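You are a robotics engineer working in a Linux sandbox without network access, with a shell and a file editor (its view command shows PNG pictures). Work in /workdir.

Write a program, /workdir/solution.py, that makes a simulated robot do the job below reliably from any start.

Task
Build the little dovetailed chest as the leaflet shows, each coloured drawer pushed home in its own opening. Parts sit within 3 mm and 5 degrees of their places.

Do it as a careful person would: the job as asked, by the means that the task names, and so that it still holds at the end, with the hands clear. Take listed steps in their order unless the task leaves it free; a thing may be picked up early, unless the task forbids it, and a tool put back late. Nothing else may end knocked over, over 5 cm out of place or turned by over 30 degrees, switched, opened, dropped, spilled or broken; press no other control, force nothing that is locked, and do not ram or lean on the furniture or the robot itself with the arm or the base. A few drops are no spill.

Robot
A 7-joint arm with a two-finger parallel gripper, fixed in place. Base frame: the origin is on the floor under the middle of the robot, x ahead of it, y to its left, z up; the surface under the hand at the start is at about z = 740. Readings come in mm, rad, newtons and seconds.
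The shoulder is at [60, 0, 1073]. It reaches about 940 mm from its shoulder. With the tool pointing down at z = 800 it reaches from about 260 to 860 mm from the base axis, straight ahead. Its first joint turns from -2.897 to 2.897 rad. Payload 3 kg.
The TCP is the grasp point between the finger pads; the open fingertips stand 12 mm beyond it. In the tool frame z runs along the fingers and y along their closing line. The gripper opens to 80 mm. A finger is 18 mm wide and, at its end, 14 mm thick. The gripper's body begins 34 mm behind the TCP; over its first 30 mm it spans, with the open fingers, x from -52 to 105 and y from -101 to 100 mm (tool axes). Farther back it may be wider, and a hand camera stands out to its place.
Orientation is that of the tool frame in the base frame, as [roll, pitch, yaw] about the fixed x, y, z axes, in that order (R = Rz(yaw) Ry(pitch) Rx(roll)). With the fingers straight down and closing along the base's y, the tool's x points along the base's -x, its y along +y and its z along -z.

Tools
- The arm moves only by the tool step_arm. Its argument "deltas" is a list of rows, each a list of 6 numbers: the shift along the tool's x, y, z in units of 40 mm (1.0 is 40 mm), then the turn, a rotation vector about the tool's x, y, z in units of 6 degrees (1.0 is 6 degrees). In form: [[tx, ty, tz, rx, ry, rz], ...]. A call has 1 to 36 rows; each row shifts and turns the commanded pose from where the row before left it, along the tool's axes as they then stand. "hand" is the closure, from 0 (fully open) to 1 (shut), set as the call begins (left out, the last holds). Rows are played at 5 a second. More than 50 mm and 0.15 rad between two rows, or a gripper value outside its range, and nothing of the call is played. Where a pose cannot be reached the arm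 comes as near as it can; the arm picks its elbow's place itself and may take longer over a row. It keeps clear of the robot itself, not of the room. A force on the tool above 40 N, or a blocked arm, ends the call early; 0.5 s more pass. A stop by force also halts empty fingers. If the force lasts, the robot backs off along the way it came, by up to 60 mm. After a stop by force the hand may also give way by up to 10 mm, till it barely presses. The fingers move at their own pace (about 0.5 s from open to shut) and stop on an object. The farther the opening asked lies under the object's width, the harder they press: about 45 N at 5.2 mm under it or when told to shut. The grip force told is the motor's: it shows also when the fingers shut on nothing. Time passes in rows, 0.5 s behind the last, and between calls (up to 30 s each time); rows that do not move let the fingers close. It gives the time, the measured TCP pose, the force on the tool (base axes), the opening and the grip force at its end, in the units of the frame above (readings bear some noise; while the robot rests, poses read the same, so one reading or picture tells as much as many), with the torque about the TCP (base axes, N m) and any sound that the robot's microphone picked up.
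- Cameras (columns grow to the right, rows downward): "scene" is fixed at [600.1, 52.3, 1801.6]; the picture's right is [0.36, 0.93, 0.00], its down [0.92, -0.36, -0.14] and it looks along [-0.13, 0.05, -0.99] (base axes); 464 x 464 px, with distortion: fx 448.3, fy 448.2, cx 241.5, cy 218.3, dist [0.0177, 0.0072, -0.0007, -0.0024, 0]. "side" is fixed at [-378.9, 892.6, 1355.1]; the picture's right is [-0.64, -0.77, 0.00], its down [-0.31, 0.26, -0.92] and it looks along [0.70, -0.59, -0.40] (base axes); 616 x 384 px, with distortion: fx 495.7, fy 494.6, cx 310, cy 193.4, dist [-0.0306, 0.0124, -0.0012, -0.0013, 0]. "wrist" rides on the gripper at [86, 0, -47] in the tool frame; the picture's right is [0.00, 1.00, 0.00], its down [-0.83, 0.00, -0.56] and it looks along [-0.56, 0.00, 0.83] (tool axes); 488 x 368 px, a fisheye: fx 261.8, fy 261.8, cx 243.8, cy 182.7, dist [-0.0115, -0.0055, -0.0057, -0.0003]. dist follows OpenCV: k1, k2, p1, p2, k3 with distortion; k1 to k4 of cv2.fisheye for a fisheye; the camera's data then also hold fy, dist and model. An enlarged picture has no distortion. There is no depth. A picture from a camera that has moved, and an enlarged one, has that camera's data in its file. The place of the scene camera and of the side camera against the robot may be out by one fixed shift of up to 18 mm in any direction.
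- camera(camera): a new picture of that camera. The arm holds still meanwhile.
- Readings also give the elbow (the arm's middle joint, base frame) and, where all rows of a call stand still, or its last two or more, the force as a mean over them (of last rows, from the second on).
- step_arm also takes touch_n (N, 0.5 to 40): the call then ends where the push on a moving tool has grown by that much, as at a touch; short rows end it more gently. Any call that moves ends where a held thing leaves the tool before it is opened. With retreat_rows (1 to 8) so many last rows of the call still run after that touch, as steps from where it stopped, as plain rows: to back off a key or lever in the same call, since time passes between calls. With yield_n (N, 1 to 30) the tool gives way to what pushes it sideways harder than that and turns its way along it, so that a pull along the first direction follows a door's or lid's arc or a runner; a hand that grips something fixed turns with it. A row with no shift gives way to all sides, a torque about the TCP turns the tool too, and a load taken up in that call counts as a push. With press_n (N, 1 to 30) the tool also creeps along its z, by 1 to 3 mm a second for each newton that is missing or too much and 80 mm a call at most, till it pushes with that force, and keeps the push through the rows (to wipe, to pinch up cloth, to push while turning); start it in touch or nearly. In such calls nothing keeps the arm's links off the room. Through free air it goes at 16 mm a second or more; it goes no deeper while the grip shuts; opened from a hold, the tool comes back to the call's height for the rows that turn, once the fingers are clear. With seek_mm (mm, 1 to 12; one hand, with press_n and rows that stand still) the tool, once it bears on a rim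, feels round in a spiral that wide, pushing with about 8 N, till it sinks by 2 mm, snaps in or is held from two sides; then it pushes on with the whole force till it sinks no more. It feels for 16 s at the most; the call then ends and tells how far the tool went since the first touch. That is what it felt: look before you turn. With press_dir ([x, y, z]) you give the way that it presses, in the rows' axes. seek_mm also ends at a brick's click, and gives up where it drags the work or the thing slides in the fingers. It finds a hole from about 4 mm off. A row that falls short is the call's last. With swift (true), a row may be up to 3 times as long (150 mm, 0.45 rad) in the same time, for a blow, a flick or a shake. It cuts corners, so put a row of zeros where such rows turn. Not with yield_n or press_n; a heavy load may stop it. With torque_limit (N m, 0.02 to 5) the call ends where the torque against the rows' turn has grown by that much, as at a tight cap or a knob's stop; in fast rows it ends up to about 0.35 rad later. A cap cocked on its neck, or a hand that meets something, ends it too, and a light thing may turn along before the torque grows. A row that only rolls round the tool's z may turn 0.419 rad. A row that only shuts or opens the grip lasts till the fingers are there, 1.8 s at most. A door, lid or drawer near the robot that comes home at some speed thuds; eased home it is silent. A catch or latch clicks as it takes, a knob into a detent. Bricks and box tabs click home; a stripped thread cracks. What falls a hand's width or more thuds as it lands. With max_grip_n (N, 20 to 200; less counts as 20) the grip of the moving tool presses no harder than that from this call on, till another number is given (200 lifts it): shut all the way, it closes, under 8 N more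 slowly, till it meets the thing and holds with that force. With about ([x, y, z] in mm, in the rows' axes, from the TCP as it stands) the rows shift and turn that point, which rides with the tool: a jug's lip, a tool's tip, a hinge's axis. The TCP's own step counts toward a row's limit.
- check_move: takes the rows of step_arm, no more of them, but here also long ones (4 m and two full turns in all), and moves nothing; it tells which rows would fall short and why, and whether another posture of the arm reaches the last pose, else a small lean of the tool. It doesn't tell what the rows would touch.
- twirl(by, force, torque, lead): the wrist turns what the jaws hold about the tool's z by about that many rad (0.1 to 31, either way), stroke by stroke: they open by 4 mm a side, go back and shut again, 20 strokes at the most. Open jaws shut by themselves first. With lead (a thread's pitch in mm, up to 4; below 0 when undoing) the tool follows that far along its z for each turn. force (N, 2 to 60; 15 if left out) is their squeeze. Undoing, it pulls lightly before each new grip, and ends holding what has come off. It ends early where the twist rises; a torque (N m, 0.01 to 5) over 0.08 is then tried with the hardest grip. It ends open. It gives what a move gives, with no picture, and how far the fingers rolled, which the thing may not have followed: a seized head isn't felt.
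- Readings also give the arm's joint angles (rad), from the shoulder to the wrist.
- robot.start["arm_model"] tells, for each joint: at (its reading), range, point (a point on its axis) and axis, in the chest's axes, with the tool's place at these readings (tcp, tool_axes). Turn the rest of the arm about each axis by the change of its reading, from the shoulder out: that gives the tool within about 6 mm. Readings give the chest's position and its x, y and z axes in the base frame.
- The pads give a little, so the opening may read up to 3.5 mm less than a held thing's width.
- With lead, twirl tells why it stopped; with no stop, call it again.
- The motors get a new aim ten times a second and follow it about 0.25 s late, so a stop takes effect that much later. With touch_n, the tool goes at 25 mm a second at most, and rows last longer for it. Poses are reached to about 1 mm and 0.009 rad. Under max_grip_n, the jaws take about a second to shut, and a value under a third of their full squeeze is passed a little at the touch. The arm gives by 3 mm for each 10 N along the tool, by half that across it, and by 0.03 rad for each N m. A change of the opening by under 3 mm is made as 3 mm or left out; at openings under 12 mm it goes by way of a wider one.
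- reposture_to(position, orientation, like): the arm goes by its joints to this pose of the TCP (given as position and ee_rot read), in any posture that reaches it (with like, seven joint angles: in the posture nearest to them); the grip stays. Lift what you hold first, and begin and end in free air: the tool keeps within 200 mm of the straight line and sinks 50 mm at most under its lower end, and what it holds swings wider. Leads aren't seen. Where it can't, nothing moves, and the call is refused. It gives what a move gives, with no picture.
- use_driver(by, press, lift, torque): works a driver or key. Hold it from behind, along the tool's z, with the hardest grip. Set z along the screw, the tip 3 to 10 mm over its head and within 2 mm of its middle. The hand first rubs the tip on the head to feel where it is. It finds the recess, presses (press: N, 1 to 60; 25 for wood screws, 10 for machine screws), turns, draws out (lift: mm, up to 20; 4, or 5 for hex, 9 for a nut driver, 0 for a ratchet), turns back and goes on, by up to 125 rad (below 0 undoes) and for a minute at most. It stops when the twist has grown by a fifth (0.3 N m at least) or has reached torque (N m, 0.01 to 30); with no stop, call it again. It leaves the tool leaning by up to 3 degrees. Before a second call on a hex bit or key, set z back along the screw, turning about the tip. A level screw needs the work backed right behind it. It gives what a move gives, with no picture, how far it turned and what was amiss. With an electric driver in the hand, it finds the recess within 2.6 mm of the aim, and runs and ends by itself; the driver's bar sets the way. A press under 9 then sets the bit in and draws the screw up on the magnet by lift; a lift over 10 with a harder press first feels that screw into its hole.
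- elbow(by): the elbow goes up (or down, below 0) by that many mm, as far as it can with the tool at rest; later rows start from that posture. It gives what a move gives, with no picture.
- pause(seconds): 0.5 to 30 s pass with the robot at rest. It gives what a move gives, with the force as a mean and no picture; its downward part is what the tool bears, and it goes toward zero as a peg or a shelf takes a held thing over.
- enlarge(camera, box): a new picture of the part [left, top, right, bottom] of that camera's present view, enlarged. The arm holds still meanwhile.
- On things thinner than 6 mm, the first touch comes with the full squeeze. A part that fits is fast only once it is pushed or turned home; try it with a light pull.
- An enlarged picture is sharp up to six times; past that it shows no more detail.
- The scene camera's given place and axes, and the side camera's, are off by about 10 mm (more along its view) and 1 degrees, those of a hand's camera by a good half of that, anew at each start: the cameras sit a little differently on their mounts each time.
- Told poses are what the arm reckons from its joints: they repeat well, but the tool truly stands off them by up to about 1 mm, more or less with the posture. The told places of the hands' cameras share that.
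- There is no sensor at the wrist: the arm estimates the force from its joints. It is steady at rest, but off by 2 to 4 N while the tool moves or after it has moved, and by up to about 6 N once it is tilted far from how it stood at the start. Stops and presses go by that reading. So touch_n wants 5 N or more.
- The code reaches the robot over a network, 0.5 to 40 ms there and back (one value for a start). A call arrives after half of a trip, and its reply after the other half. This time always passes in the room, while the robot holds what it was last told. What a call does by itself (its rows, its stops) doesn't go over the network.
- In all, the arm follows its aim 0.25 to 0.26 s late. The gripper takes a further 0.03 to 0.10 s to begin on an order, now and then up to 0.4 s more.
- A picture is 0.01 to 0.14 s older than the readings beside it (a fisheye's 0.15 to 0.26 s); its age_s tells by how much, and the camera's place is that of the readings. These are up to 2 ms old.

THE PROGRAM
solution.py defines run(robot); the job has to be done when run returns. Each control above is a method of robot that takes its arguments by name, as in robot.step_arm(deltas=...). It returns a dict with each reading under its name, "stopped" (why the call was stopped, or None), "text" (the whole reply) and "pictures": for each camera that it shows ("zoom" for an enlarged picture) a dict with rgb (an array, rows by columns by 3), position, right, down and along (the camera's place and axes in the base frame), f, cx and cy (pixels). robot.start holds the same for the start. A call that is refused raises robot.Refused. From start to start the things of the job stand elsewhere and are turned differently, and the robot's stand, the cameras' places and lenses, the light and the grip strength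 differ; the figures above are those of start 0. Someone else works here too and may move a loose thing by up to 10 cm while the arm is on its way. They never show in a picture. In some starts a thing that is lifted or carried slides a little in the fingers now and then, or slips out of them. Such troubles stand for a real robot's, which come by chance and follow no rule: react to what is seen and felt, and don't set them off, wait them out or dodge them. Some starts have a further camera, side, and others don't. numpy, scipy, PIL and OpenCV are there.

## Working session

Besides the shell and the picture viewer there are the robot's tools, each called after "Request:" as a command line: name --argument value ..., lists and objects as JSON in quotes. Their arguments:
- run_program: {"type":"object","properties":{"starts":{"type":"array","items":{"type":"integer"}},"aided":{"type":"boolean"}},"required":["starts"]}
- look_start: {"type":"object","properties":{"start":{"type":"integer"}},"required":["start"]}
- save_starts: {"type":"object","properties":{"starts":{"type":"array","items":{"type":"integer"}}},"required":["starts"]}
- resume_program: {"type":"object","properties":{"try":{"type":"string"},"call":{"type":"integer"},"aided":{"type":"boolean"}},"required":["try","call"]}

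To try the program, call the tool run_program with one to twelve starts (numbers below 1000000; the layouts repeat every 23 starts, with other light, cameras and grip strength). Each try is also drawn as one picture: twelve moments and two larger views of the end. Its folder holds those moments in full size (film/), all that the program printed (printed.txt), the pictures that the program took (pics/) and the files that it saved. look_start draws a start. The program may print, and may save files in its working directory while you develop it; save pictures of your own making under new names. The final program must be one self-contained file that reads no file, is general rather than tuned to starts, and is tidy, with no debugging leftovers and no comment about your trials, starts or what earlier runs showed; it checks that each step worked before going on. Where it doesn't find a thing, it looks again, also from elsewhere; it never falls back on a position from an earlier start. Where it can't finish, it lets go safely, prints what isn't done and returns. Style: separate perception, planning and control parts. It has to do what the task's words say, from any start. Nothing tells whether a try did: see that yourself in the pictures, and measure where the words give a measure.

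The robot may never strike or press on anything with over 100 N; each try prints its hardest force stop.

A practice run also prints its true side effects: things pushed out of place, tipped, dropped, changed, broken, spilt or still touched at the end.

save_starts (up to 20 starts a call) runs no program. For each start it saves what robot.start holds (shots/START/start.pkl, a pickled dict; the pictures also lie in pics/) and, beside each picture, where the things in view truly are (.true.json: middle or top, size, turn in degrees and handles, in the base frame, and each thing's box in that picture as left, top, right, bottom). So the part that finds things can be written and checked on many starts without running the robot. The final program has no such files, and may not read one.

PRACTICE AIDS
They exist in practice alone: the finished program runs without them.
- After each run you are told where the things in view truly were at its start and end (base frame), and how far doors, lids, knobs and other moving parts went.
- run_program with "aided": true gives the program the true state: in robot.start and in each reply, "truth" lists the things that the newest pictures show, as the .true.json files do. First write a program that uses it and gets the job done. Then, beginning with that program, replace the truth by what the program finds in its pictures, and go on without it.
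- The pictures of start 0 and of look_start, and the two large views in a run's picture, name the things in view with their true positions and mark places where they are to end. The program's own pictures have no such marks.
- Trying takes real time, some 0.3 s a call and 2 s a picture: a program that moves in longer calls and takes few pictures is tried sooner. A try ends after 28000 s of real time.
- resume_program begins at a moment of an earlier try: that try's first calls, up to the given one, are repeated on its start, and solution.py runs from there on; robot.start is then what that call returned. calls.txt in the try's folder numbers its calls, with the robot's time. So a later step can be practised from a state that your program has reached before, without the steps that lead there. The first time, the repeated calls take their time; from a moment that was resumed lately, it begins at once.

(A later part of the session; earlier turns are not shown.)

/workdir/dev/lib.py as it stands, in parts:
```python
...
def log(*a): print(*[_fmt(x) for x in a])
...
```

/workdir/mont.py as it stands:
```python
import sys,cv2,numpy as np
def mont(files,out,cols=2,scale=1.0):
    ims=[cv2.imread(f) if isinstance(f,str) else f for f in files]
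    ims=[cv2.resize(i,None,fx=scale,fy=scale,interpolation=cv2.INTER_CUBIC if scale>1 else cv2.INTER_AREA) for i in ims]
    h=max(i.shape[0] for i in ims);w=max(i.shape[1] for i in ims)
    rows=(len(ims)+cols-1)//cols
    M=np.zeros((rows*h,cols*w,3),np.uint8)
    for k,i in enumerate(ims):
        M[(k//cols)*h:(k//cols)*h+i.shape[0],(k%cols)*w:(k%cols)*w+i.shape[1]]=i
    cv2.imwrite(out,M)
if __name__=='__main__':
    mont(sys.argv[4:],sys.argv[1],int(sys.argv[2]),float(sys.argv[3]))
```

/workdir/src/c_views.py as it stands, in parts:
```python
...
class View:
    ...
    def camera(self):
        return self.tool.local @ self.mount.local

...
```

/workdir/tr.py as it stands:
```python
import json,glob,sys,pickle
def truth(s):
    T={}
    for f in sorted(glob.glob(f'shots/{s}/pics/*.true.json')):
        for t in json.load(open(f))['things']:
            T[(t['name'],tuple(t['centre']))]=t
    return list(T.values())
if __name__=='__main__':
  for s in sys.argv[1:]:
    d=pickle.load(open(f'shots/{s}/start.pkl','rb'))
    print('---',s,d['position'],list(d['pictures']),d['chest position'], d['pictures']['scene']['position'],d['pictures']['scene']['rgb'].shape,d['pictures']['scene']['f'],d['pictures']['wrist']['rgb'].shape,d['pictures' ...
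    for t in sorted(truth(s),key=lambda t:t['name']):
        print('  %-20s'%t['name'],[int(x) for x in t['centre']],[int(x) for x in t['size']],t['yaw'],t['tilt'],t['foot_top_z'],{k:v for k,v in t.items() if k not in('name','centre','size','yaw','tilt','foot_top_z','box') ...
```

```bash
cd /workdir && cat src/e_eye.py src/k_control.py
```

```text
# ======================================================================================
# Perception: the hand's camera, and what is known of the bench
# ======================================================================================

# How far a picture may correct a pose, in its three shifts (mm) and turns (degrees).
ON_BENCH = (30, 30, 1.0, 0.3, 0.3, 20)
LOOSE = (10, 10, 6, 12, 12, 12)
AT_REST = (0.6, 0.6, 0.3, 0.08, 0.08, 0.25)
PUSHED = (3, 3, 0.3, 0.08, 0.08, 2)
SEATED = (0.35, 0.25, 0.2, 0.1, 0.1, 0.25)
GRIPPED = (0.7, 0.25, 0.7, 0.3, 0.7, 0.3)
SLID = (2, 0.25, 2, 0.3, 2, 0.3)
RIGID = (0.02,) * 6
# How freely a search varies each of a pose's shifts and turns.
ON_A_PLANE = np.array([1, 1, 0.3, 0.1, 0.1, 1])
ANY_WAY = np.array([1, 1, 0.5, 1, 1, 1])
# Shares of a thing's edges that a view has to bear out.
CHANCE, SEEN, PLAINLY_SEEN, WELL_SEEN = 0.35, 0.5, 0.65, 0.78


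class World:
    """The latest known pose of everything on the bench."""

    def __init__(self):
        self.bodies, self.racks, self.last_seen = {}, [], {name: [] for name in PARTS}

    def __getitem__(self, name):
        return self.bodies[name]

    @property
    def chest(self):
        """The base and all that sits in it."""
        base = self["base"]
        return [base] + [body for body in self.bodies.values() if body.parent is base]

    @property
    def load(self):
        """The part in the fingers, if any."""
        return next((body for body in self.bodies.values() if body.held), None)

    @property
    def loose(self):
        """The parts that wait on the bench."""
        return [body for body in self.others(self["base"]) if body.name in PARTS and body.parent is None]

    def others(self, *bodies):
        """All that stands on the bench besides these bodies."""
        return [b for b in (*self.bodies.values(), *self.racks) if b not in bodies and not b.held]

    def has_place_for(self, body, pose):
        """Whether a part could lie so, without being deep in the bench, the leaflet or another part."""
        points = moved(pose, body.shape.face_points[::5])
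        for other in self.others(body):
            depths = -other.shape.distance(moved(inv(other.pose), points))
            # The leaflet's drawings of the parts must not be taken for them.
            limit = -6.0 if other.name == "leaflet" else 1.5 if other.name in PARTS else np.inf
            if (depths > limit).mean() > 0.2:
                return False
        return lowest(body.shape, pose) > TABLE - 10

    def set_loose(self, body, pose):
        body.parent, body.held = None, False
        body.expect(pose, LOOSE if body.name in PARTS and body.name != "base" else ON_BENCH)

    def set_held(self, body, in_tool):
        body.parent, body.held = Node(np.eye(4), GRIPPED), True
        body.expect(in_tool, RIGID)

    def set_seated(self, body):
        body.parent, body.held = self["base"], False
        body.expect(PARTS[body.name][1], SEATED)

    def forget(self, body, pose):
        """Note that the body is no longer where it was, and may be near this pose."""
        earlier = [place for place in self.last_seen[body.name] if np.linalg.norm(place - pose[:3, 3]) > 120]
        self.last_seen[body.name] = [pose[:3, 3], *earlier[:1]]
        del self.bodies[body.name]

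    def add_rack(self, body):
        """Note the rails in which a thin part stands, if it is upright on its board."""
        if body.shape in RACKS and tilt_of(body.pose) < 10 and lowest(body.shape, body.pose) > TABLE + 6:
            pose = shift(*body.pose[:2, 3], TABLE + BOARD_THICKNESS) @ rz(heading(body.pose[:, 0]))
            self.racks.append(Body("rack", RACKS[body.shape], pose))

    def add_snag(self, pose):
        """Note a place on the bench where something unseen is in the way."""
        self.racks.append(Body("rack", SNAG, shift(*pose[:2, 3], TABLE)))


class Eye:
    """Takes enlarged pictures with the hand's camera."""

    def __init__(self, robot, arm):
        self.robot, self.arm, self.tint = robot, arm, None
        lens = robot.start["pictures"]["wrist"]
        self.focal, self.centre = lens["f"], np.array([lens["cx"], lens["cy"]])
        self.size = np.array(lens["rgb"].shape[1::-1])
        camera = frame(lens["position"])
        axes = np.array([lens["right"], lens["down"], lens["along"]]).T
        camera[:3, :3] = Rotation.from_matrix(axes).as_matrix()
        self.mount = Node(inv(arm.pose) @ camera, (5, 5, 5, 0.7, 0.7, 0.7))

    def look(self, points, margin=8.0):
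        """A view that holds these points, with `margin` mm round them."""
        seen = moved(inv(self.arm.pose @ self.mount.local), points)
        depth = np.maximum(seen[:, 2:], 30)
        low = np.clip((seen[:, :2] - margin) / depth, -1.1, 1.0).min(0)
        high = np.clip((seen[:, :2] + margin) / depth, -1.0, 1.1).max(0)
        return self.window((low + high) / 2, max((high - low).max() / 2, 0.16))

    def window(self, middle, half):
        """A view of a square of directions, given as tangents from the camera's axis."""
        corners = middle + half * np.array([[-1, -1], [1, -1], [-1, 1], [1, 1]])
        radii = np.linalg.norm(corners, axis=1, keepdims=True) + 1e-9
        u, v = (self.centre + self.focal * corners * np.arctan(radii) / radii).T
        box = np.array([[max(u[0], u[2]), max(v[0], v[1])], [min(u[1], u[3]), min(v[2], v[3])]])
        box = np.clip(box, [[0, 0], [60, 60]], [self.size - 60, self.size])
        self.arm.steady()
        reply = self.robot.enlarge(camera="wrist", box=[int(round(x)) for x in box.ravel()])
        return View(reply["pictures"]["zoom"], self.arm.pose, round(self.arm.gap), self.mount)

    def clues(self, views, covered=()):
        clues = [Clues(view, self.tint) for view in views]
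        for clue in clues:
            clue.cover(covered)
        return clues


def edge_matches(body, views, others=()):
    """The amount of the body's visible edges that the views bear out, and the whole amount."""
    matched = total = 0.0
    for view in views:
        chosen = view.edges_in_sight(body, others)
        if len(chosen):
            edges = view.measure(body, chosen, 3)
            close = np.exp(-(edges.offsets / np.hypot(1.0, 0.25 * edges.scale)) ** 2)
            weight = edges.lit * body.shape.edge_weight[chosen] / (1 + (2 * edges.unsure / edges.scale) ** 2)
            matched += (weight * np.sqrt(edges.strength) * close).sum()
            total += weight.sum()
    return matched, total


def support(body, views, others=()):
    """The share of the body's visible edges that the views bear out."""
    matched, total = edge_matches(body, views, others)
    return matched / (total + 10)


def evidence(body, views, others=()):
    """How much more of the body's edges the views bear out than chance would."""
    matched, total = edge_matches(body, views, others)
    return matched - CHANCE * total


def grip_evidence(load, view, others):
    """As `evidence`, but short edges, which tell most of a slide, count nearly as long ones do."""
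    chosen = view.edges_in_sight(load, others)
    if not len(chosen):
        return 0.0
    edges, lines = view.measure(load, chosen, 4), load.shape.edge_line[chosen]
    close = np.exp(-(edges.offsets / np.hypot(1.0, 1.5 * edges.unsure)) ** 2)
    weight = edges.lit * load.shape.edge_weight[chosen] / np.maximum(np.bincount(lines)[lines], 4) ** 0.75
    return weight @ (np.sqrt(edges.strength) * close - CHANCE) / 4 ** 0.25


def is_gone(body, views, others):
    """Whether the views show enough of the body's place to tell that it is not there."""
    matched, total = edge_matches(body, views, others)
    log("  gone?", body.name, matched / (total + 1), total)  #dev
    return total > 40 and matched < CHANCE * total


def paint_of(drawer, clues):
    """The colour of the drawer's front, or None if no colour stands out."""
    scores = {name: likeness(Body(name, DRAWER, drawer.pose), drawer.pose[None], clues, 1.0)[0] for name in DRAWERS}
    log("  paint", list(scores.values()))  #dev
    best = max(scores, key=scores.get)
    return best if scores[best] > 1.3 * min(scores.values()) else None


def best_fit(body, poses, views, others, world, spans=(6, 4, 3, 2, 2)):
    """Fit a loose body from each of the poses and keep the best."""
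    results = []
    for pose in poses:
        world.set_loose(body, pose)
        for view in views:
            view.tool.local = view.tool.prior
        fit_edges(views, [body], others, spans)
        results.append((evidence(body, views, others), body.local, [view.tool.local for view in views]))
    _, pose, tools = max(results, key=lambda result: result[0])
    world.set_loose(body, pose)
    for view, tool in zip(views, tools):
        view.tool.local = tool


def hollow_share(pose, views, others):
    """How plainly the views show the hollow of a drawer at this pose, from 0 to 1."""
    drawer, strengths = Body("drawer", DRAWER, pose), []
    x, y, _ = DRAWER.edge_points.T
    inner = np.flatnonzero((abs(x) < 24.5) & (y > -25) & (y < 44.5))
    for view in views:
        chosen = np.intersect1d(view.edges_in_sight(drawer, others), inner)
        if len(chosen):
            strengths.extend(view.measure(drawer, chosen, 4).strength)
    return sum(strengths) / (len(strengths) + 20)


def tell_apart(body, views, others, world):
    """Choose among the body's lookalike poses."""
    for _ in range(2 if len(body.shape.lookalikes) > 1 else 0):
        poses = [body.pose @ turn for turn in body.shape.lookalikes]
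        if body.shape is DRAWER:
            poses = [pose for pose in poses if hollow_share(pose, views, others) > SEEN] or poses
        best_fit(body, poses, views, others, world, (4, 3, 2))


def nearer_than(body, view, others):
    """The other parts that may stand between the camera and the body."""
    eye = view.camera[:3, 3]
    limit = np.linalg.norm(view.pose_of(body)[:3, 3] - eye)
    return [other for other in others if other.name in PARTS and other.name != "base"
            and np.linalg.norm(view.pose_of(other)[:3, 3] - eye) < limit]


def climb_near(body, pose, clues, tolerance, freedom):
    """The poses near this one at which the body best matches the clues."""
    seeds = jittered(pose[None], tolerance * freedom, 12, np.random.default_rng(1))
    return list(climb(body, seeds, clues, tolerance, freedom, 6)[0][:3])


def guesses_near(body, views, eye, others, tolerance):
    """The body's expected pose and those near it at which it best matches the views."""
    clues = [eye.clues([view], nearer_than(body, view, others))[0] for view in views]
    freedom = ON_A_PLANE if body.name == "base" else ANY_WAY
    return [body.pose, *climb_near(body, body.pose, clues, tolerance, freedom)]


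def carcase_of(world):
    """The chest without its drawers, as one body."""
    names = tuple(sorted(part.name for part in world.chest if part.name not in DRAWERS))
    return Body("base", carcase_shape(names), world["base"].pose)


def follow_chest(views, eye, world, pushes=()):
    """Correct the poses of the chest's parts by new views; gives their support.

    The chest is taken to have stayed where it was unless another pose fits clearly better.
    `pushes` are poses to which it may have been pushed.
    """
    base, chest, held = world["base"], world.chest, [world.load] if world.load else []
    others, nodes = world.others(*chest) + held, [*(view.tool for view in views), *chest]

    def restore(state):
        for node, local in zip(nodes, state):
            node.local = local

    def attempt(state, pose, spread):
        restore(state)
        base.expect(pose, spread)
        fit_edges(views, chest, others)
        matched, total = np.sum([edge_matches(part, views, chest + others) for part in chest], axis=0)
        return matched / (total + 10), [node.local for node in nodes]

    share, state = attempt([node.local for node in nodes], blend(on_bench(BASE, base.pose), base.pose, 0.7), AT_REST)
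    guesses = list(pushes)
    if share < WELL_SEEN:
        found = climb_near(carcase_of(world), base.pose, eye.clues(views, held), 7, ON_A_PLANE)
        guesses += [base.pose, *(on_bench(BASE, pose) for pose in found)]
    best = max((attempt(state, guess, PUSHED) for guess in guesses), key=lambda result: result[0], default=(0,))
    if best[0] > share + 0.06:
        log("follow chest", share, best[0])  #dev
        share, state = best
    restore(state)
    base.expect(base.local, AT_REST)
    return share


def follow_load(views, eye, world, may_slide):
    """Correct how the held part sits in the fingers."""
    load, others = world.load, world.others()
    grip, start = load.parent, load.parent.local

    def attempt(guess, spread):
        grip.expect(guess, spread)
        fit_edges(views, [load], others)
        distance, angle = gap_between(start, grip.local)
        return np.mean([grip_evidence(load, view, others) for view in views]) - 0.03 * (distance + angle), grip.local

    guesses = likely_grips(load, eye.clues(views[-1:])[0]) if may_slide else []
    stayed = max((attempt(start @ shift(0, 0, z), GRIPPED) for z in (0, -0.7, 0.7)), key=lambda result: result[0])
    slid = max((attempt(guess, SLID) for guess in guesses), key=lambda result: result[0], default=stayed)
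    grip.expect(slid[1] if slid[0] > stayed[0] + 1.0 else stayed[1], GRIPPED)


def calibrate(eye, world, views, far_views):
    """Find how the camera sits on the hand from views of the base from several sides."""
    base = world["base"]
    guess, found = base.pose, []
    for view in views:
        world.set_loose(base, guess)
        base.expect(guesses_near(base, [view], eye, (), 9)[1], LOOSE)
        fit_edges([view], [base], (), (8, 6, 4, 3, 2, 2))
        log("calib view", support(base, [view]), base.pose[:3, 3])  #dev
        if support(base, [view]) > 0.4:
            found.append((view, base.pose))
    world.set_loose(base, on_bench(BASE, guess))
    if len(found) < 3:
        return False
    for view, pose in found:
        view.tool.local = base.pose @ inv(pose) @ view.tool.local
    views = [view for view, _ in found]
    fit_edges(views, [base], (), (3,) * 6, [eye.mount])
    tell_apart(base, views, (), world)
    world.set_loose(base, on_bench(BASE, base.pose))
    fit_edges(views + far_views, [base], (), (3, 2, 2, 2), [eye.mount])
    log("calibrated", support(base, views), six(inv(eye.mount.prior) @ eye.mount.local), six(base.pose))  #dev
    return support(base, views) > 0.5


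def lowest(volume, pose):
    return moved(pose, volume.corners)[:, 2].min()


def on_bench(shape, pose):
    """The pose levelled and set down on the bench's top."""
    pose = levelled(pose)
    return shift(0, 0, TABLE - lowest(shape, pose)) @ pose


def settled(shape, pose):
    """The pose laid squarely on the bench or on a board, if it all but lies so."""
    for height in (0.0, BOARD_THICKNESS):
        square = shift(0, 0, height) @ on_bench(shape, pose)
        if abs(moved(square - pose, shape.corners)).max() < 1.8:
            return square
    return pose


# ======================================================================================
# Control: the arm and the fingers
# ======================================================================================

class Trouble(Exception):
    """A step did not go as planned."""


class Arm:
    """Moves the tool through poses given in the base frame, and works the fingers.

    Rows count from the commanded pose, `aim`; the tool settles within about 1 mm of it.
    """

    def __init__(self, robot):
        self.robot, self.at_rest, self.held_width = robot, True, 0.0
        self.random = np.random.default_rng(0)
        self._note(robot.start)
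        self.aim = self.pose

    def _note(self, reply):
        self.pose = frame(reply["position"])
        self.pose[:3, :3] = Rotation.from_euler("xyz", reply["ee_rot"]).as_matrix()
        self.joints = np.array(reply["joint angles"], float)
        self.force = np.array(reply["contact_force"], float)  #dev
        self.gap, self.stopped = reply["finger_gap"], reply["stopped"]
        self.text = reply["text"]  #dev

    def _call(self, control, **arguments):
        try:
            self._note(control(**arguments))
        except self.robot.Refused as refusal:
            raise Trouble(str(refusal)) from refusal

    @property
    def has_dropped(self):
        return self.gap < self.held_width / 2

    def glide(self, poses, step=48.0, rest=0, **options):
        """Go through the poses in rows of `step` mm at most; False if the robot stopped early."""
        rows, aims = [], [self.aim]
        for goal in poses:
            start = aims[-1]
            distance, angle = gap_between(start, goal)
            count = int(np.ceil(max(distance / step, angle / 8.4) - 1e-4))
            aims += [blend(start, goal, (k + 1) / count) for k in range(count)]
        aims += aims[-1:] * (rest if len(aims) > 1 else max(rest, 1))
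        for before, after in zip(aims, aims[1:]):
            six = twist(inv(before) @ after)
            rows.append([*(six[:3] / 40).tolist(), *(np.degrees(six[3:]) / 6).tolist()])
        for first in range(0, len(rows), 36):
            self._call(self.robot.step_arm, deltas=rows[first:first + 36], **options)
            self.aim = aims[min(first + 36, len(rows))]
            if self.stopped or "press_n" in options or not self.is_at(self.aim, 6.0):
                self.aim = self.pose
                break
        self.at_rest = rest >= 2 and not self.stopped
        if self.has_dropped:
            raise Trouble("the part has slipped out of the fingers")
        return not self.stopped

    def reach(self, poses, **options):
        """As `glide` through free air, but it is trouble if the tool does not arrive."""
        if not (self.glide(poses, **options) and self.is_at(poses[-1], 6.0)):
            raise Trouble(self.stopped or "the arm fell short")
        self.relearn_aim()

    def relearn_aim(self):
        """With the tool free, its measured pose tells where the aim truly is."""
        distance, angle = gap_between(self.aim, self.pose)
        self.aim = blend(self.aim, self.pose, 0.8 if distance > 1.3 or angle > 0.7 else 0.3)

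    def nudge(self, vector, **options):
        """Shift the aim by a vector, and nothing else."""
        return self.glide([frame(vector) @ self.aim], **options)

    def is_at(self, goal, within=4.0):
        distance, angle = gap_between(self.pose, goal)
        return distance < within and angle < 2.5

    def steady(self):
        if not self.at_rest:
            self.glide([], rest=2)

    def repose(self, goal, joints):
        self._call(self.robot.reposture_to, position=goal[:3, 3].tolist(), like=joints.tolist(),
                   orientation=Rotation.from_matrix(goal[:3, :3]).as_euler("xyz").tolist())
        self.aim, self.at_rest = self.pose, False

    def fingers(self, gap):
        self.held_width = 0.0
        self.glide([], hand=float(np.clip(1 - gap / 80, 0, 1)))

    def clasp(self):
        """Shut the fingers, and from now on watch that what they hold stays in them."""
        self.fingers(0)
        self.held_width = self.gap

    def line_up(self, goal, tips, tolerances, tries=25):
        """Bring the points `tips` (tool frame) to where they would be with the tool at `goal`.

        `tolerances` are vectors, each the inverse of the miss allowed in its direction. The arm
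        moves in coarse steps, so it is tried with slightly different aims till one lands well.
        """
        middle = tips.mean(0)
        for attempt in range(tries):
            miss = abs((moved(self.pose, tips) - moved(goal, tips)) @ tolerances.T).max()
            if miss < 1 + attempt / tries:
                break
            dither = self.random.normal(size=6) * np.r_[[0.15] * 3, [np.radians(0.2)] * 3]
            self.reach([goal @ about(middle, untwist(dither * bool(attempt)))], step=6.0)
        log("line up", attempt, miss)  #dev
```

```bash
cd /workdir && cat dev/lib.py dev/debug.py && grep -n "def likely_grips" -A28 src/d_search.py && grep -n "def check_chest" -A60 src/m_scout.py && ls runs/046_start50011 | head -40 | tr '\n' ' '
```

```text
import glob,sys,pickle,json,time
sys.path.insert(0,'/workdir')
for _f in sorted(glob.glob('/workdir/src/[a-s]_*.py')):
    exec(compile(open(_f).read(),_f,'exec'))
from tr import truth
from mont import mont
np.set_printoptions(precision=2,suppress=True,linewidth=170)
def start_of(s): return pickle.load(open(f'/workdir/shots/{s}/start.pkl','rb'))
NAMES={'chest base':'base','chest back panel':'back','chest divider':'divider','chest shelf':'shelf','chest top':'top','red brad drawer':'red','yellow brad drawer':'yellow','blue brad drawer':'blue','green brad drawer':'green','chest leaflet':'leaflet'}
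def true_bodies(things):
    out={}
    for t in things:
        n=NAMES.get(t['name'],t['name']);P=shift(*t['centre'])@rz(t['yaw'])
        if n=='chest side':
            n='left side' if t['tilt']>90 else 'right side'
            if t['tilt']>90: P=P@rx(180)
        if n=='carcase board': P[2,3]=745.5
        out[n]=Body(n,PARTS[n][0] if n in PARTS else FIXTURES[n],P);out[n].tilt=t['tilt']%180
    return out
def told_mount(pic,tool):
    C=frame(pic['position']);C[:3,:3]=Rotation.from_matrix(np.array([pic['right'],pic['down'],pic['along']]).T).as_matrix()
    return inv(tool)@C
def survey_of(s):
    st,L=pickle.load(open(glob.glob(f'/workdir/runs/01[23]_start{s}/survey.pkl')[0],'rb'))
    m=Node(told_mount(L[0][1],L[0][0]),(5,5,5,.7,.7,.7))
    return st,[View(z,P,80,m) for P,z in L],m
SURVEYS=list(range(18))+[19,21]
def overlay(view,bodies,others=(),k=2):
    im=cv2.resize(np.clip(view.image,0,255).astype(np.uint8)[...,::-1],None,fx=k,fy=k,interpolation=cv2.INTER_CUBIC)
    for b in bodies:
        P=view.pose_of(b);c=view.open_edges(b.shape,P);c=c[view.shows(moved(P,b.shape.edge_points[c]),[o for o in (*bodies,*others) if o is not b])]
        if not len(c): continue
        pts,px,al=view.lines(b.shape,P,c);o,s,n=view.nearest_edges(px,al,2,np.full(len(c),4.))
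        for u,oo,ss in zip(px,o,s): cv2.circle(im,tuple(((u*k+(k-1)/2)*16).astype(int)),10,(0,255,0) if ss>.3 and abs(oo)<1 else (255,0,255),-1,cv2.LINE_AA,4)
    return im
def plan_view(bodies,K,extra=(),k=.6):
    im=np.full((int(1000*k),int(1500*k),3),255,np.uint8)
    px=lambda p:(np.c_[750-p[:,1],1000-p[:,0]]*k).astype(np.int32)
    cv2.circle(im,tuple(px(K.shoulder[None])[0]),8,(0,0,0),-1)
    col={'red':(0,0,255),'yellow':(0,200,255),'blue':(255,0,0),'green':(0,160,0)}
    for b in bodies:
        for so in b.shape.solids: cv2.polylines(im,[cv2.convexHull(px(moved(b.pose,so.corners)))],True,col.get(b.name,(90,90,90)),1)
        cv2.putText(im,b.name[:5],tuple(px(b.pose[None,:3,3])[0]),0,.35,(0,0,0))
    for v,P in extra:
        for so in v.solids: cv2.polylines(im,[cv2.convexHull(px(moved(P,so.corners)))],True,(255,0,255),1)
    return im
_src=open('/workdir/dev/debug.py').read()
exec(_src[:_src.index('class Counted')]+_src[_src.index('def snapshot'):_src.index('RESUME = None')])
def log(*a): print(*[_fmt(x) for x in a])
def show(*a): pass
class Stub: pass
def load_view(run,call):
    st=pickle.load(open(f'/workdir/runs/{run}/v{call:03d}.pkl','rb'));b=Stub();b.world=World();b.eye=Eye.__new__(Eye);b.eye.mount=Node(np.eye(4),(5,5,5,.7,.7,.7));restore(b,st)
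    v=View({**st['lens'],'rgb':cv2.imdecode(st['png'],1)[...,::-1]},st['tool'],round(st['gap']),b.eye.mount);v.call=call
    return v,b.world,b.eye
def calls_of(run): return sorted(int(f.split('/v')[-1][:-4]) for f in glob.glob(f'/workdir/runs/{run}/v[0-9]*.pkl'))
def load_ck(run,call):
    st=pickle.load(open(f'/workdir/runs/{run}/ck{call:03d}.pkl','rb'));b=Stub();b.world=World();b.eye=Eye.__new__(Eye);b.eye.mount=Node(np.eye(4),(5,5,5,.7,.7,.7));restore(b,st)
    b.planner=Planner(Kinematics(st['start'],b.world),b.world);return b
def case(run,call):
    v,w,e=load_view(run,call);b=Stub();b.world,b.eye,b.view=w,e,v
    b.planner=Planner(Kinematics(pickle.load(open(sorted(glob.glob(f'/workdir/runs/{run}/ck*'))[0],'rb'))['start'],w),w);return b


# ---------------- development hooks ----------------
import pickle, time, traceback, base64, zlib
np.set_printoptions(precision=2, suppress=True, linewidth=200)
DEV = {"calls": 0, "t": 0.0, "n": 0, "views": [], "cpu": time.process_time(), "truth": {}}


def _fmt(x):
    if isinstance(x, (float, np.floating)):
        return "%.2f" % x
    if isinstance(x, (tuple, list)):
        return "(" + " ".join(_fmt(y) for y in x) + ")"
    return str(x)


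def log(*args):
    with open("log.txt", "a") as f:
        print("[%d %.0fs]" % (DEV["calls"], DEV["t"]), *[_fmt(a) for a in args], file=f)


def six(pose):
    t = twist(pose)
    return np.r_[t[:3], np.degrees(t[3:])]


def overlay(view, bodies, others=(), k=2):
    im = cv2.resize(np.clip(view.image, 0, 255).astype(np.uint8)[..., ::-1], None, fx=k, fy=k, interpolation=cv2.INTER_CUBIC)
    for b in bodies:
        if not isinstance(b.shape, Shape):
            continue
        c = view.edges_in_sight(b, (*bodies, *others))
        if not len(c):
            continue
        e = view.measure(b, c, 2); px, o, s = view.pixels(e.points), e.offsets, e.strength
        for u, oo, ss in zip(px, o, s):
            cv2.circle(im, tuple(((u * k + (k - 1) / 2) * 16).astype(int)), 14, (0, 255, 0) if ss > .3 and abs(oo) < 1 else (255, 0, 255), -1, cv2.LINE_AA, 4)
    return im


def show(tag, views, bodies):
    t = time.process_time()
    ims = [overlay(v, bodies) for v in views]
    h = max(i.shape[0] for i in ims)
    im = np.hstack([cv2.copyMakeBorder(i, 0, h - i.shape[0], 0, 0, 0) for i in ims])
    DEV["n"] += 1
    cv2.imwrite("o%03d_%s.jpg" % (DEV["calls"], tag.replace(" ", "_")), im, [1, 88])


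class Counted:
    def __init__(self, robot):
        self._robot, self.start, self.Refused = robot, robot.start, robot.Refused

    def sabotage(self, kw):
        b = DEV.get("builder")
        load = b and b.world.load
        if not load:
            self.__dict__["left"] = None
            return None
        if self.__dict__.get("left") is None:
            self.left = 10 ** 6
            key = load.name.split()[-1]
            if DROPS.get(key, 0) > self.__dict__.setdefault("rng", np.random.default_rng(SEED + int(abs(self.start["position"][0] * 1000 + self.start["position"][1] * 10)))).random():
                DROPS[key] -= 1
                self.left = int(self.rng.integers(*ROWS))
        rows = kw["deltas"]
        moving = sum(any(abs(x) > 1e-9 for x in r) for r in rows)
        if self.left >= moving or len(kw) > 1:
            self.left -= moving
            return None
        k = max(self.left, 0); self.left = 10 ** 6
        if k:
            DEV["calls"] += 1; self._robot.step_arm(deltas=rows[:k])
        DEV["calls"] += 2
        self._robot.step_arm(deltas=rows[k:k + 2], hand=float(np.clip(1 - (b.arm.gap + 8) / 80, 0, 1)))
        r = dict(self._robot.step_arm(deltas=[[0] * 6], hand=1.0))
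        r["stopped"] = "injected drop"
        log("INJECT", load.name, r["position"], r["finger_gap"])
        return r

    def __getattr__(self, name):
        def call(**kw):
            r = self.sabotage(kw) if name == "step_arm" else None
            if r is None:
                DEV["calls"] += 1
                r = getattr(self._robot, name)(**kw)
            DEV["t"] = r.get("t", DEV["t"])
            if r.get("stopped"):
                log("STOPPED", name, r["stopped"], r.get("contact_force"))
            snd = [l for l in r["text"].splitlines() if "sound" in l.lower() or "heard" in l.lower()]
            if snd:
                log("SOUND", snd)
            if name == "enlarge":
                DEV["zoom"] = r["pictures"]["zoom"]
            if "truth" in r:
                DEV["truth"] = r["truth"]
            return r
        return call


_window = Eye.window


def _logged_window(self, middle, half):
    v = _window(self, middle, half)
    v.call = DEV["calls"]
    z = DEV["zoom"]
    if DEV.get("builder"):
        st = snapshot(DEV["builder"]); del st["start"]
        st.update(tool=self.arm.pose, gap=self.arm.gap, png=cv2.imencode(".png", z["rgb"][..., ::-1])[1], lens={k: z[k] for k in ("f", "cx", "cy")})
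        pickle.dump(st, open("v%03d.pkl" % v.call, "wb"))
    return v


Eye.window = _logged_window


def snapshot(builder):
    w = builder.world
    return {"bodies": [(b.name, b.local, b.prior, b.spread, b.held, None if b.parent is None else "base" if not b.held else b.parent.local) for b in w.bodies.values()],
          "racks": [(r.shape.low, r.shape.high, r.pose) for r in w.racks], "mount": (builder.eye.mount.local, builder.eye.mount.prior), "tint": builder.eye.tint,
          "start": DEV.get("start"), "calls": DEV["calls"], "last_seen": w.last_seen}


def checkpoint(builder):
    log("checkpoint", len(builder.world.chest))
    pickle.dump(snapshot(builder), open("ck%03d.pkl" % DEV["calls"], "wb"))


def restore(builder, st):
    w = builder.world
    for name, local, prior, spread, held, parent in st["bodies"]:
        b = w.bodies[name] = Body(name, PARTS[name][0] if name in PARTS else FIXTURES[name], local)
        b.prior, b.spread, b.held = prior, spread, held
    for name, local, prior, spread, held, parent in st["bodies"]:
        if held:
            w.set_held(w[name], local); w[name].parent.local = parent
        elif parent is not None:
            w[name].parent = w["base"]
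    for lo, hi, pose in st["racks"]:
        w.racks.append(Body("rack", Volume([block(lo[0], hi[0], lo[1], hi[1], lo[2], hi[2])]), pose))
    builder.eye.mount.local, builder.eye.mount.prior = st["mount"]
    builder.eye.tint = st["tint"]


RESUME = None
DROPS, SEED, ROWS = {}, 0, (3, 13)
SCRIPT = None


def run(robot):
    robot = Counted(robot)
    st = pickle.loads(zlib.decompress(base64.b64decode(RESUME))) if RESUME else None
    now = robot.start
    if st:
        DEV["calls"] = st["calls"]; robot.start = st["start"]
    first = robot.start
    DEV["start"] = {k: v for k, v in first.items() if k != "pictures"}
    DEV["start"]["pictures"] = {n: {**p, "rgb": np.zeros_like(p["rgb"])} for n, p in first["pictures"].items()}
    b = DEV["builder"] = Builder(robot)
    if st:
        restore(b, st); b.arm._note(now); b.arm.at_rest = False; b.arm.aim = b.arm.pose
        b.arm.held_width = max(b.arm.gap, 4.0) if b.world.load else 0.0
        b.done = {p.name for p in b.world.chest}; b.sited = len(b.done) > 2; b.world.last_seen.update({k: v if isinstance(v, list) else [] if v is None else [v] for k, v in st.get("last_seen", {}).items()})
    try:
        if st and b.world.load and b.arm.has_dropped and not SCRIPT:
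            b.handler.empty_hand(); b.review()
        SCRIPT(b) if SCRIPT else b.build()
        b.finish()
    except Exception:
        log(traceback.format_exc()); print(traceback.format_exc().splitlines()[-1])
    log("cpu", time.process_time() - DEV["cpu"], "MB", __import__("resource").getrusage(0).ru_maxrss // 1024)
260:def likely_grips(load, clue, count=8):
261-    """Ways in which the held part may have sunk and turned in the fingers, the likeliest first."""
262-    view, shape = clue.view, load.shape
263-    down = unit(-UP @ view.tool.local[:3, :3] * [1, 0, 1])
264-    across = np.cross(down, [0, 1, 0])
265-    fine = np.array([frame(sink * down + aside * across) @ ry(turn)
266-                     for sink in (-1, 0, 1) for aside in (-2, -1, 0, 1, 2) for turn in (-1, 0, 1)])
267-    poses, scores = [], []
268-    for sink, turn in itertools.product(range(0, 25, 3), range(-27, 28, 3)):
269-        poses.append(frame(sink * down) @ fine @ ry(turn) @ load.pose)
270-        relative = inv(view.mount.local) @ poses[-1]
271-        eye = inv(relative[len(fine) // 2])[:3, 3]
272-        chosen = shape.open_edges(eye, shape.few_per_edge)
273-        marks = shape.apparent_edges(chosen, eye)[0]
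274-        match, seen = clue.line_matches(relative, marks, shape.edge_directions[chosen], 2)
275-        scores.append((match - 0.35 * seen) @ shape.edge_weight[chosen])
276-    return distinct(np.concatenate(poses), np.concatenate(scores), shape, count, 2.0)[0] @ inv(load.local)
292:    def check_chest(self):
293-        """Look the chest over, and forget the parts that have left it."""
294-        world, views = self.world, self.find_chest()
295-        # A part that has fallen onto the chest hides others, so it has to be found first.
296-        self.find_missing()
297-        for part in world.chest[1:]:
298-            if is_gone(part, views, world.chest + world.loose):
299-                world.forget(part, part.pose)
calls.txt ck047.pkl ck087.pkl ck140.pkl ck178.pkl ck206.pkl ck254.pkl ck283.pkl ck352.pkl film film.png log.txt o021_survey.jpg o023_locate_blue.jpg o025_locate_red.jpg o027_locate_yellow.jpg o029_locate_green.jpg o031_locate_green.jpg o033_locate_top.jpg o035_locate_right_side.jpg o037_locate_right_side.jpg o039_locate_left_side.jpg o041_locate_left_side.jpg o043_locate_divider.jpg o045_locate_back.jpg o047_locate_shelf.jpg o049_locate_right_side.jpg o051_locate_right_side.jpg o054_hover_right_side.jpg o062_watch.jpg o067_watch.jpg o080_watch.jpg o083_watch.jpg o087_watch.jpg o090_watch.jpg o097_watch.jpg o099_locate_left_side.jpg o101_locate_left_side.jpg o104_hover_left_side.jpg o112_watch.jpg 
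```

```bash
cd /workdir && awk -F'[[ ]' '$2>=285 && $2<=360' runs/046_start50011/log.txt | cut -c1-170 | grep -v "line up"
```

```text
[287 478s] check chest 0.78 [348.95 510.13 753.59   0.01   0.04  60.08]
[287 478s]   gone? top 0.90 1013.36
[287 478s]   gone? right side 0.77 382.59
[287 478s]   gone? left side 0.77 442.90
[287 478s]   gone? shelf 0.80 356.50
[287 478s]   gone? divider 0.82 88.80
[287 478s]   gone? back 0.21 3.11
[289 482s] locate red (0.72) [701.54 350.45 768.62   0.34   0.32 -79.93]
[289 482s]   paint (0.72 0.33 0.33 0.33)
[289 482s] grasp red 0.00 [  0. -23.  11.] 18.00
[292 490s] hover red 0.70 (1.38 0.36)
[295 494s] grip red 56.00 [ 1.3 -0.3  0. ]
[299 502s] watch 0.85 0.71 [349.29 509.82 753.55  60.09] [ 0.5   0.11 -1.14  0.52 -4.26  1.08]
[299 502s] slid [-0.38 -0.09  1.51 -0.52  4.33 -1.08]
[304 506s] watch 0.76 0.85 [349.25 509.96 753.49  59.86] [ 0.59  0.08 -1.22  0.28 -3.55  1.18]
[312 518s] probe (0 0) 2.86 [ 0.1   6.7   0.29 -0.05  6.82  0.53] [-0.98 -5.08 -0.19]
[314 518s] follow chest 0.67 0.83
[314 518s] watch 0.83 0.85 [342.63 520.6  753.03  60.61] [ 0.33  0.18 -0.57  0.61 -3.15  0.72]
[314 518s] entered [-5.95 -6.15]
[318 524s] watch 0.81 0.85 [342.23 520.67 752.93  60.69] [ 0.33  0.2  -0.6   0.64 -3.15  0.7 ]
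[323 531s] probe (0 0) -0.54 [0.62 9.43 0.8  0.83 9.3  0.47] [-0.23 -6.32 -0.91]
[325 531s] follow chest 0.57 0.72
[325 531s] watch 0.72 0.86 [331.75 528.06 753.08  62.48] [ 0.38  0.21 -0.63  0.67 -3.15  0.74]
[325 531s] entered [-3.86 -5.68]
[329 536s] watch 0.71 0.86 [331.24 528.29 753.04  62.37] [ 0.42  0.21 -0.66  0.68 -3.16  0.78]
[334 546s] probe (0.70 0) 1.41 [0.06 8.76 0.52 0.06 8.42 0.52] [-0.21 -5.19 -1.6 ]
[336 546s] follow chest 0.58 0.69
[336 546s] watch 0.69 0.86 [320.72 532.46 753.1   66.37] [ 0.41  0.2  -0.62  0.63 -3.15  0.76]
[336 546s] entered [-0.77 -4.92]
[340 550s] watch 0.69 0.86 [320.26 532.41 753.17  66.24] [ 0.42  0.21 -0.66  0.71 -3.16  0.81]
[343 558s] probe (-0.70 0) -0.44 [-0.34  8.85 -0.28 -0.34  9.19 -0.29] [-1.01 -5.15 -0.99]
[345 558s] watch 0.57 0.83 [320.41 532.56 753.24  65.97] [ 0.39  0.2  -0.64  0.71 -3.11  0.84]
[345 558s] entered [6.24 6.9 ]
[345 558s] slide 17.43 [ 4.3 -3.  -1. ]
[348 563s] watch 0.56 0.86 [320.48 532.14 753.08  65.51] [ 0.4   0.2  -0.64  0.73 -3.14  0.88]
[348 563s] slide -0.81 [ 5.  -6.2 -2.3]
[352 568s] watch 0.40 0 [320.89 531.65 753.23  65.45] 
[352 568s] TROUBLE the chest does not look as it should
[352 568s] checkpoint 8
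[360 581s] follow chest 0.18 0.24
[360 581s] check chest 0.24 [290.45 534.83 752.88  -0.06   0.11  52.72]
```

```bash
cd /workdir && python3 mont.py v/a.png 1 0.6 runs/046_start50011/o304_watch.jpg runs/046_start50011/o325_watch.jpg runs/046_start50011/o348_watch.jpg && awk -F'[[ ]' '$2>=360' runs/046_start50011/log.txt | cut -c1-170 | grep -v "line up" | head -70
```

```text
[360 581s] follow chest 0.18 0.24
[360 581s] check chest 0.24 [290.45 534.83 752.88  -0.06   0.11  52.72]
[371 617s] follow chest 0.60 0.75
[371 617s] check chest 0.75 [291.01 535.75 753.21  -0.02   0.03  45.7 ]
[371 617s]   gone? top 0.83 1037.93
[371 617s]   gone? red 0.18 164.68
[371 617s]   gone? right side 0.89 404.98
[371 617s]   gone? left side 0.74 500.17
[371 617s]   gone? shelf 0.09 0.91
[371 617s]   gone? divider 0.00 0.00
[371 617s]   gone? back 0.80 153.04
[377 634s]   gone? yellow 0.65 231.11
[377 634s]   gone? blue 0.00 0.00
[377 634s]   gone? green 0.00 0.00
[377 634s] candidates red ((0.76 0.75) (0.42 0.39) (0.77 0.73) (0.06 0.05))
[379 666s] locate red (0.81) [376.51 475.8  764.42   9.14   6.8   70.2 ]
[382 678s] locate red (0.80 0.80) [376.76 475.95 764.43   9.44   6.83  70.15]
[382 678s]   paint (0.72 0.32 0.32 0.32)
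[386 687s] check chest 0.80 [290.97 536.02 753.51  -0.01   0.02  45.68]
[386 687s]   gone? top 0.91 1103.59
[386 687s]   gone? right side 0.78 398.60
[386 687s]   gone? left side 0.71 399.93
[386 687s]   gone? shelf 0.84 358.17
[386 687s]   gone? divider 0.26 88.80
[386 687s]   gone? back 0.42 1.55
[388 691s] locate red (0.80) [376.07 476.28 764.17   9.27   6.8   70.09]
[390 698s] locate red (0.76 0.78) [376.65 476.27 764.2    9.69   6.87  70.11]
[390 698s]   paint (0.69 0.31 0.31 0.31)
[390 698s] grasp red 0.00 [  0. -23.  11.] 18.00
[393 707s] hover red 0.79 (0.40 0.20)
[396 711s] grip red 56.00 [ 0.2  0.1 -0.8]
[400 714s] watch 0.75 0.84 [291.25 536.17 753.49  45.72] [ 0.26  0.05 -0.02  0.27 -2.66  0.24]
[400 714s] Traceback (most recent call last):
[400 714s] cpu 303.31 MB 258
```

View /workdir/v/a.png

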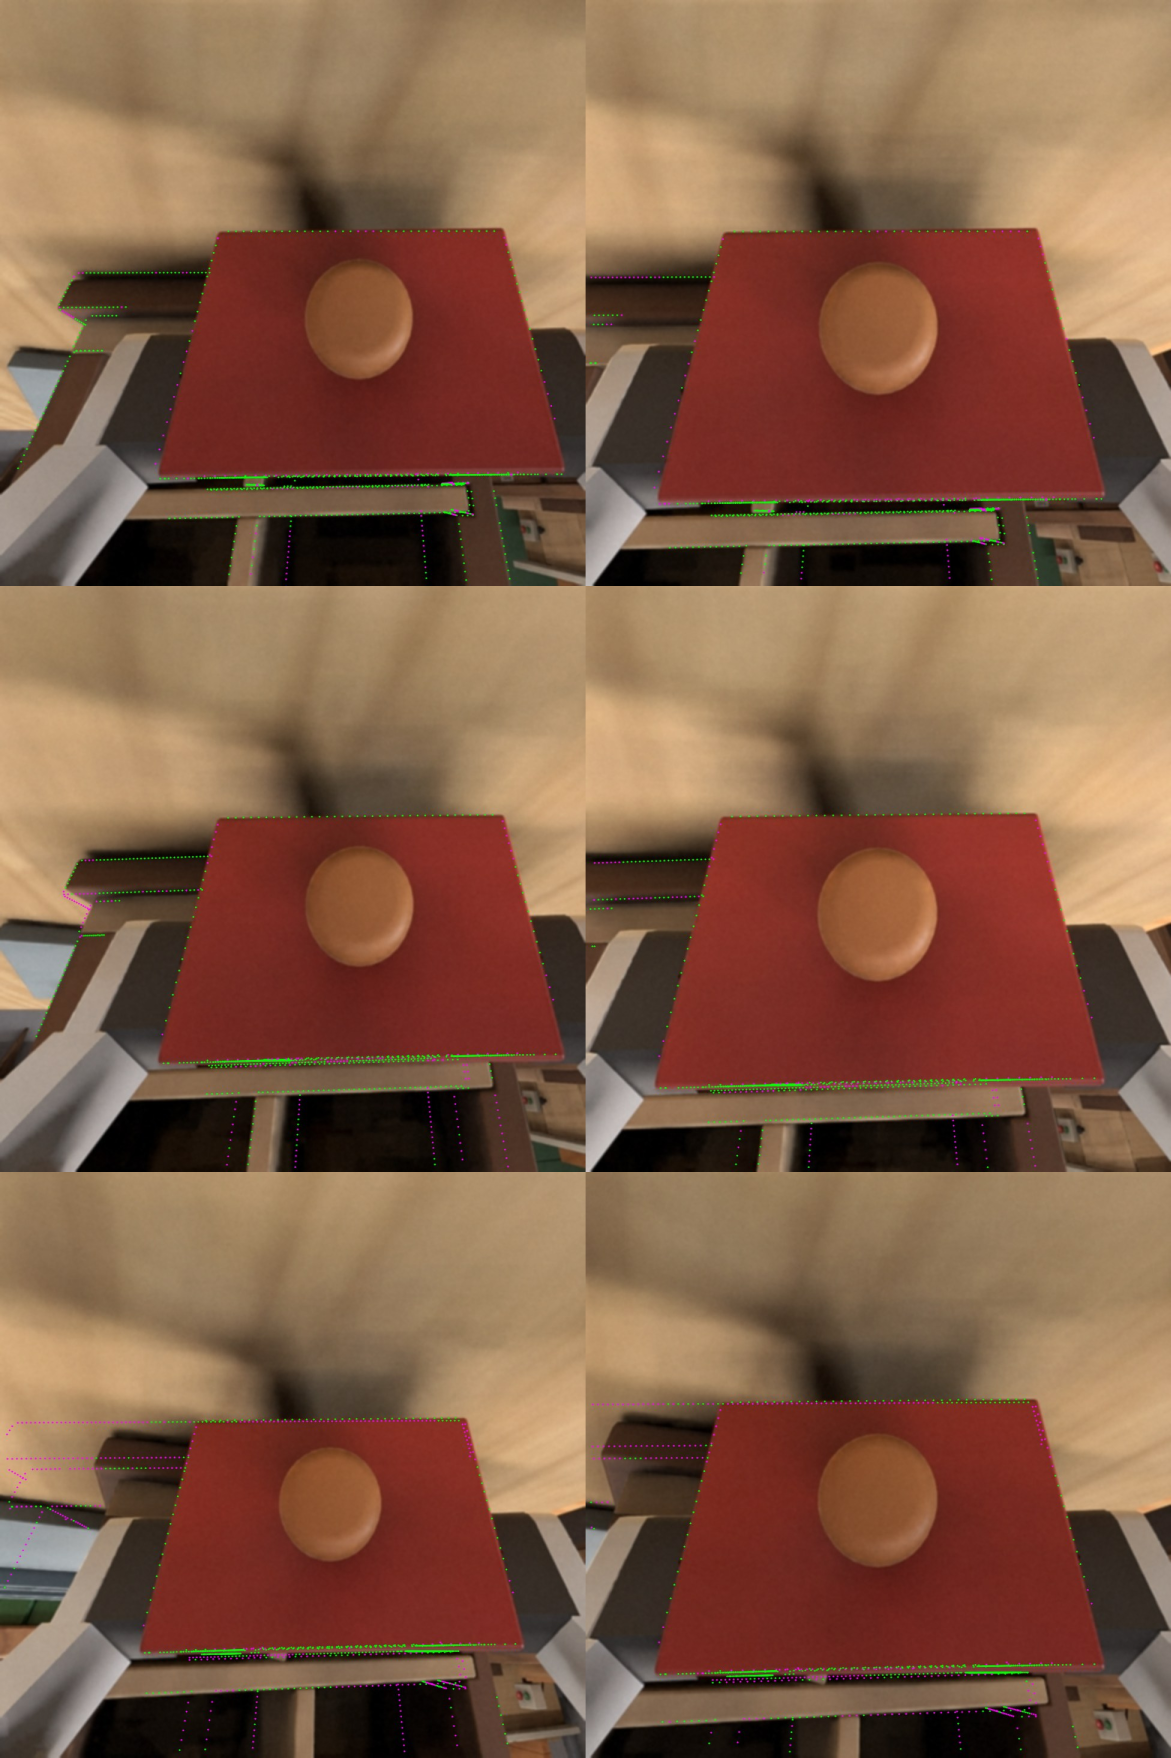

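```bash
cd /workdir && cat resume.sh && sed -n 295,300p runs/046_start50011/calls.txt | cut -c1-150 && grep -n "DRAWER" src/h_planning.py && cat > solution.py <<'EOF'
def run(robot):
    r = robot.camera(camera="wrist")
    print(robot.start["position"], robot.start["ee_rot"])
    for t in r["truth"]:
        if "red" in t["name"] or "base" in t["name"]:
            print(t)
EOF
```

```text
#!/bin/bash
# resume.sh runs/NNN_startS CALL [script.py] -> solution.py that resumes from that checkpoint
cd /workdir; python3 - "$1" "$2" > dev/_resume.py <<'P'
import sys,zlib,base64
print("RESUME = %r"%base64.b64encode(zlib.compress(open("%s/ck%03d.pkl"%(sys.argv[1],int(sys.argv[2])),"rb").read())).decode())
P
./build.sh dev/debug.py dev/_resume.py $3
295 494.2 s step_arm
296 495.3 s step_arm
297 501.8 s step_arm
298 501.8 s enlarge
299 501.9 s enlarge
300 504.0 s step_arm
197:    DRAWER: Joint(INWARD, 82.0, ((-28, 48, -18), (28, 48, 18))),
253:    for short in np.arange(20, MOST_OUT + 1, 2.0) if shape is DRAWER else [0.0]:
568:            if name in DRAWERS and self.push_for(name, site, obstacles, 6.0) is None:
607:                and (name not in DRAWERS or self.push_for(name, base, obstacles) is not None))
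```

Request:
resume_program --try "046_start50011" --call 299 --aided true

```text
start 50011: the program ran to its end; ended at 502 s after 1 calls; force stops 0; side effects: chest red is still touched; picture: runs/047_start50011/film.png
truly, at the start (base frame, mm): chest base middle [375.0, 512.0, 753.0], turned 74.0 degrees; chest side middle [222.0, 833.0, 803.0], turned 122.0 degrees; chest side middle [256.0, 778.0, 803.0], turned -58.0 degrees; chest back panel middle [171.0, 742.0, 791.0], turned -58.0 degrees; chest divider middle [160.0, 594.0, 772.0], turned -58.0 degrees; chest shelf middle [96.0, 695.0, 772.0], turned -58.0 degrees; chest top middle [330.0, 688.0, 768.0], turned 46.0 degrees; red brad drawer middle [702.0, 351.0, 769.0], turned -80.0 degrees; yellow brad drawer middle [466.0, 297.0, 769.0], turned 174.0 degrees; blue brad drawer middle [560.0, 162.0, 769.0], turned 136.0 degrees; green brad drawer middle [618.0, 463.0, 766.0], turned 135.0 degrees
truly, at the end (base frame, mm): chest base middle [349.0, 511.0, 753.0], turned 60.0 degrees; chest side middle [316.0, 453.0, 806.0], turned -120.0 degrees; chest side middle [381.0, 568.0, 806.0], turned 60.0 degrees; chest back panel middle [314.0, 530.0, 806.0], turned -120.0 degrees; chest divider middle [353.0, 508.0, 782.0], turned -120.0 degrees; chest shelf middle [353.0, 508.0, 824.0], turned -120.0 degrees; chest top middle [349.0, 511.0, 863.0], turned 60.0 degrees; red brad drawer middle [435.0, 424.0, 783.0], turned 60.0 degrees; yellow brad drawer middle [466.0, 297.0, 769.0], turned 174.0 degrees; blue brad drawer middle [560.0, 162.0, 769.0], turned 136.0 degrees; green brad drawer middle [618.0, 463.0, 766.0], turned 135.0 degrees; drawer board middle [589.0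, 291.0, 745.0], turned -42.0 degrees; chest leaflet middle [588.0, 778.0, 873.0], turned -44.0 degrees; lorry chassis middle [465.0, 504.0, 417.0], turned -45.0 degrees; carcase board middle [197.0, 705.0, 751.0], turned -58.0 degrees
[455.5, 412.0, 794.6] [3.138, 0.313, -0.527]
{'name': 'chest base', 'centre': [349.0, 511.0, 753.0], 'size': [160.0, 108.0, 26.0], 'yaw': 60.0, 'tilt': 0, 'foot_top_z': [740.0, 766.0]}
{'name': 'red brad drawer', 'centre': [435.0, 424.0, 783.0], 'size': [56.0, 96.0, 36.0], 'yaw': 60.0, 'tilt': 0, 'foot_top_z': [765.0, 802.0]}
```

```bash
cd /workdir && cat > dev/dr_cases.py <<'EOF'
exec(open('/workdir/dev/lib.py').read())
import re,os
cases=[]
for d in sorted(glob.glob('runs/0[34]*_start*')):
    if not os.path.exists(d+'/log.txt') or int(d[5:8])<38: continue
    L=open(d+'/log.txt').read().splitlines()
    for i,l in enumerate(L):
        m=re.match(r'\[(\d+) \d+s\] grip (red|yellow|blue|green) ([\d.]+)',l)
        if m and float(m[3])>50 and i+1<len(L):
            rest=L[i+1:i+14]
            w=[x for x in rest[:2] if ' watch ' in x]
            if not w: continue
            call=int(w[0][1:].split()[0])
            if not os.path.exists(f'{d}/v{call:03d}.pkl'): continue
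            g=np.array(re.findall(r'\[([^\]]*)\]',w[0])[-1].split(),float)
            if len(g)!=6: continue
            ent=[x for x in rest if 'entered' in x]
            e=np.array(re.findall(r'\[([^\]]*)\]',ent[0])[-1].split(),float).min() if ent else np.nan
            cases.append((d[5:],call,m[2],g,e))
pickle.dump(cases,open('dev/dr_cases.pkl','wb'))
print(len(cases))
G=np.array([c[3] for c in cases]);print(np.percentile(G[:,4],[1,5,25,50,75,95,99]))
for c in cases:
    if abs(c[3][4])>1.3 or not c[4]>3.5: print(c[0],c[1],c[2],c[3],c[4])
EOF
python3 dev/dr_cases.py
```

```text
186
[-3.96 -3.23 -0.08  0.04  0.19  0.32  0.4 ]
042_start104 387 blue [-1.63  0.18  0.4   0.29  4.52  0.07] 7.46
042_start110 405 green [ 0.06 -0.03 -0.27 -0.07 -0.08 -0.09] -1.02
045_start15077 288 red [ 0.47 -0.05 -1.23  0.18 -3.65 -0.07] nan
045_start15077 320 red [ 0.24 -0.01 -1.49  0.04 -3.32  0.02] nan
045_start15077 405 red [ 0.39 -0.03 -1.23  0.01 -3.06  0.12] nan
045_start15077 437 red [ 0.18  0.01 -0.98  0.12 -3.8   0.12] nan
045_start15077 523 red [-0.19  0.02 -1.08  0.16 -3.99 -0.19] nan
045_start15077 645 red [ 0.59 -0.01 -1.46 -0.28 -2.84  0.26] nan
046_start15077 294 red [ 0.54 -0.1  -1.08 -0.02 -3.8   0.1 ] -0.51
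046_start15077 422 red [ 0.12 -0.09 -0.17 -0.11 -3.26 -0.17] 1.81
046_start15077 538 red [ 0.1  -0.09 -1.16 -0.16 -3.65  0.04] -0.48
046_start15077 680 red [ 0.63 -0.01 -1.26  0.05 -3.79 -0.39] 1.14
046_start15077 790 red [ 0.4  -0.07 -1.25 -0.02 -3.95 -0.18] 0.6
046_start15077 896 red [ 0.56 -0.07 -0.51 -0.35 -2.76 -0.39] -1.55
046_start15077 1038 red [ 0.35 -0.08 -1.13  0.74 -3.15  0.68] -0.07
046_start15077 1155 red [ 0.03  0.05  0.01  0.08 -3.01 -0.41] 1.95
046_start15077 1280 red [ 0.14 -0.06 -0.68  0.03 -0.17 -0.19] 3.43
046_start50011 299 red [ 0.5   0.11 -1.14  0.52 -4.26  1.08] -6.15
046_start50011 400 red [ 0.26  0.05 -0.02  0.27 -2.66  0.24] nan
046_start50019 360 yellow [ 0.12 -0.11 -0.47 -0.14  0.08 -0.03] 0.49
```

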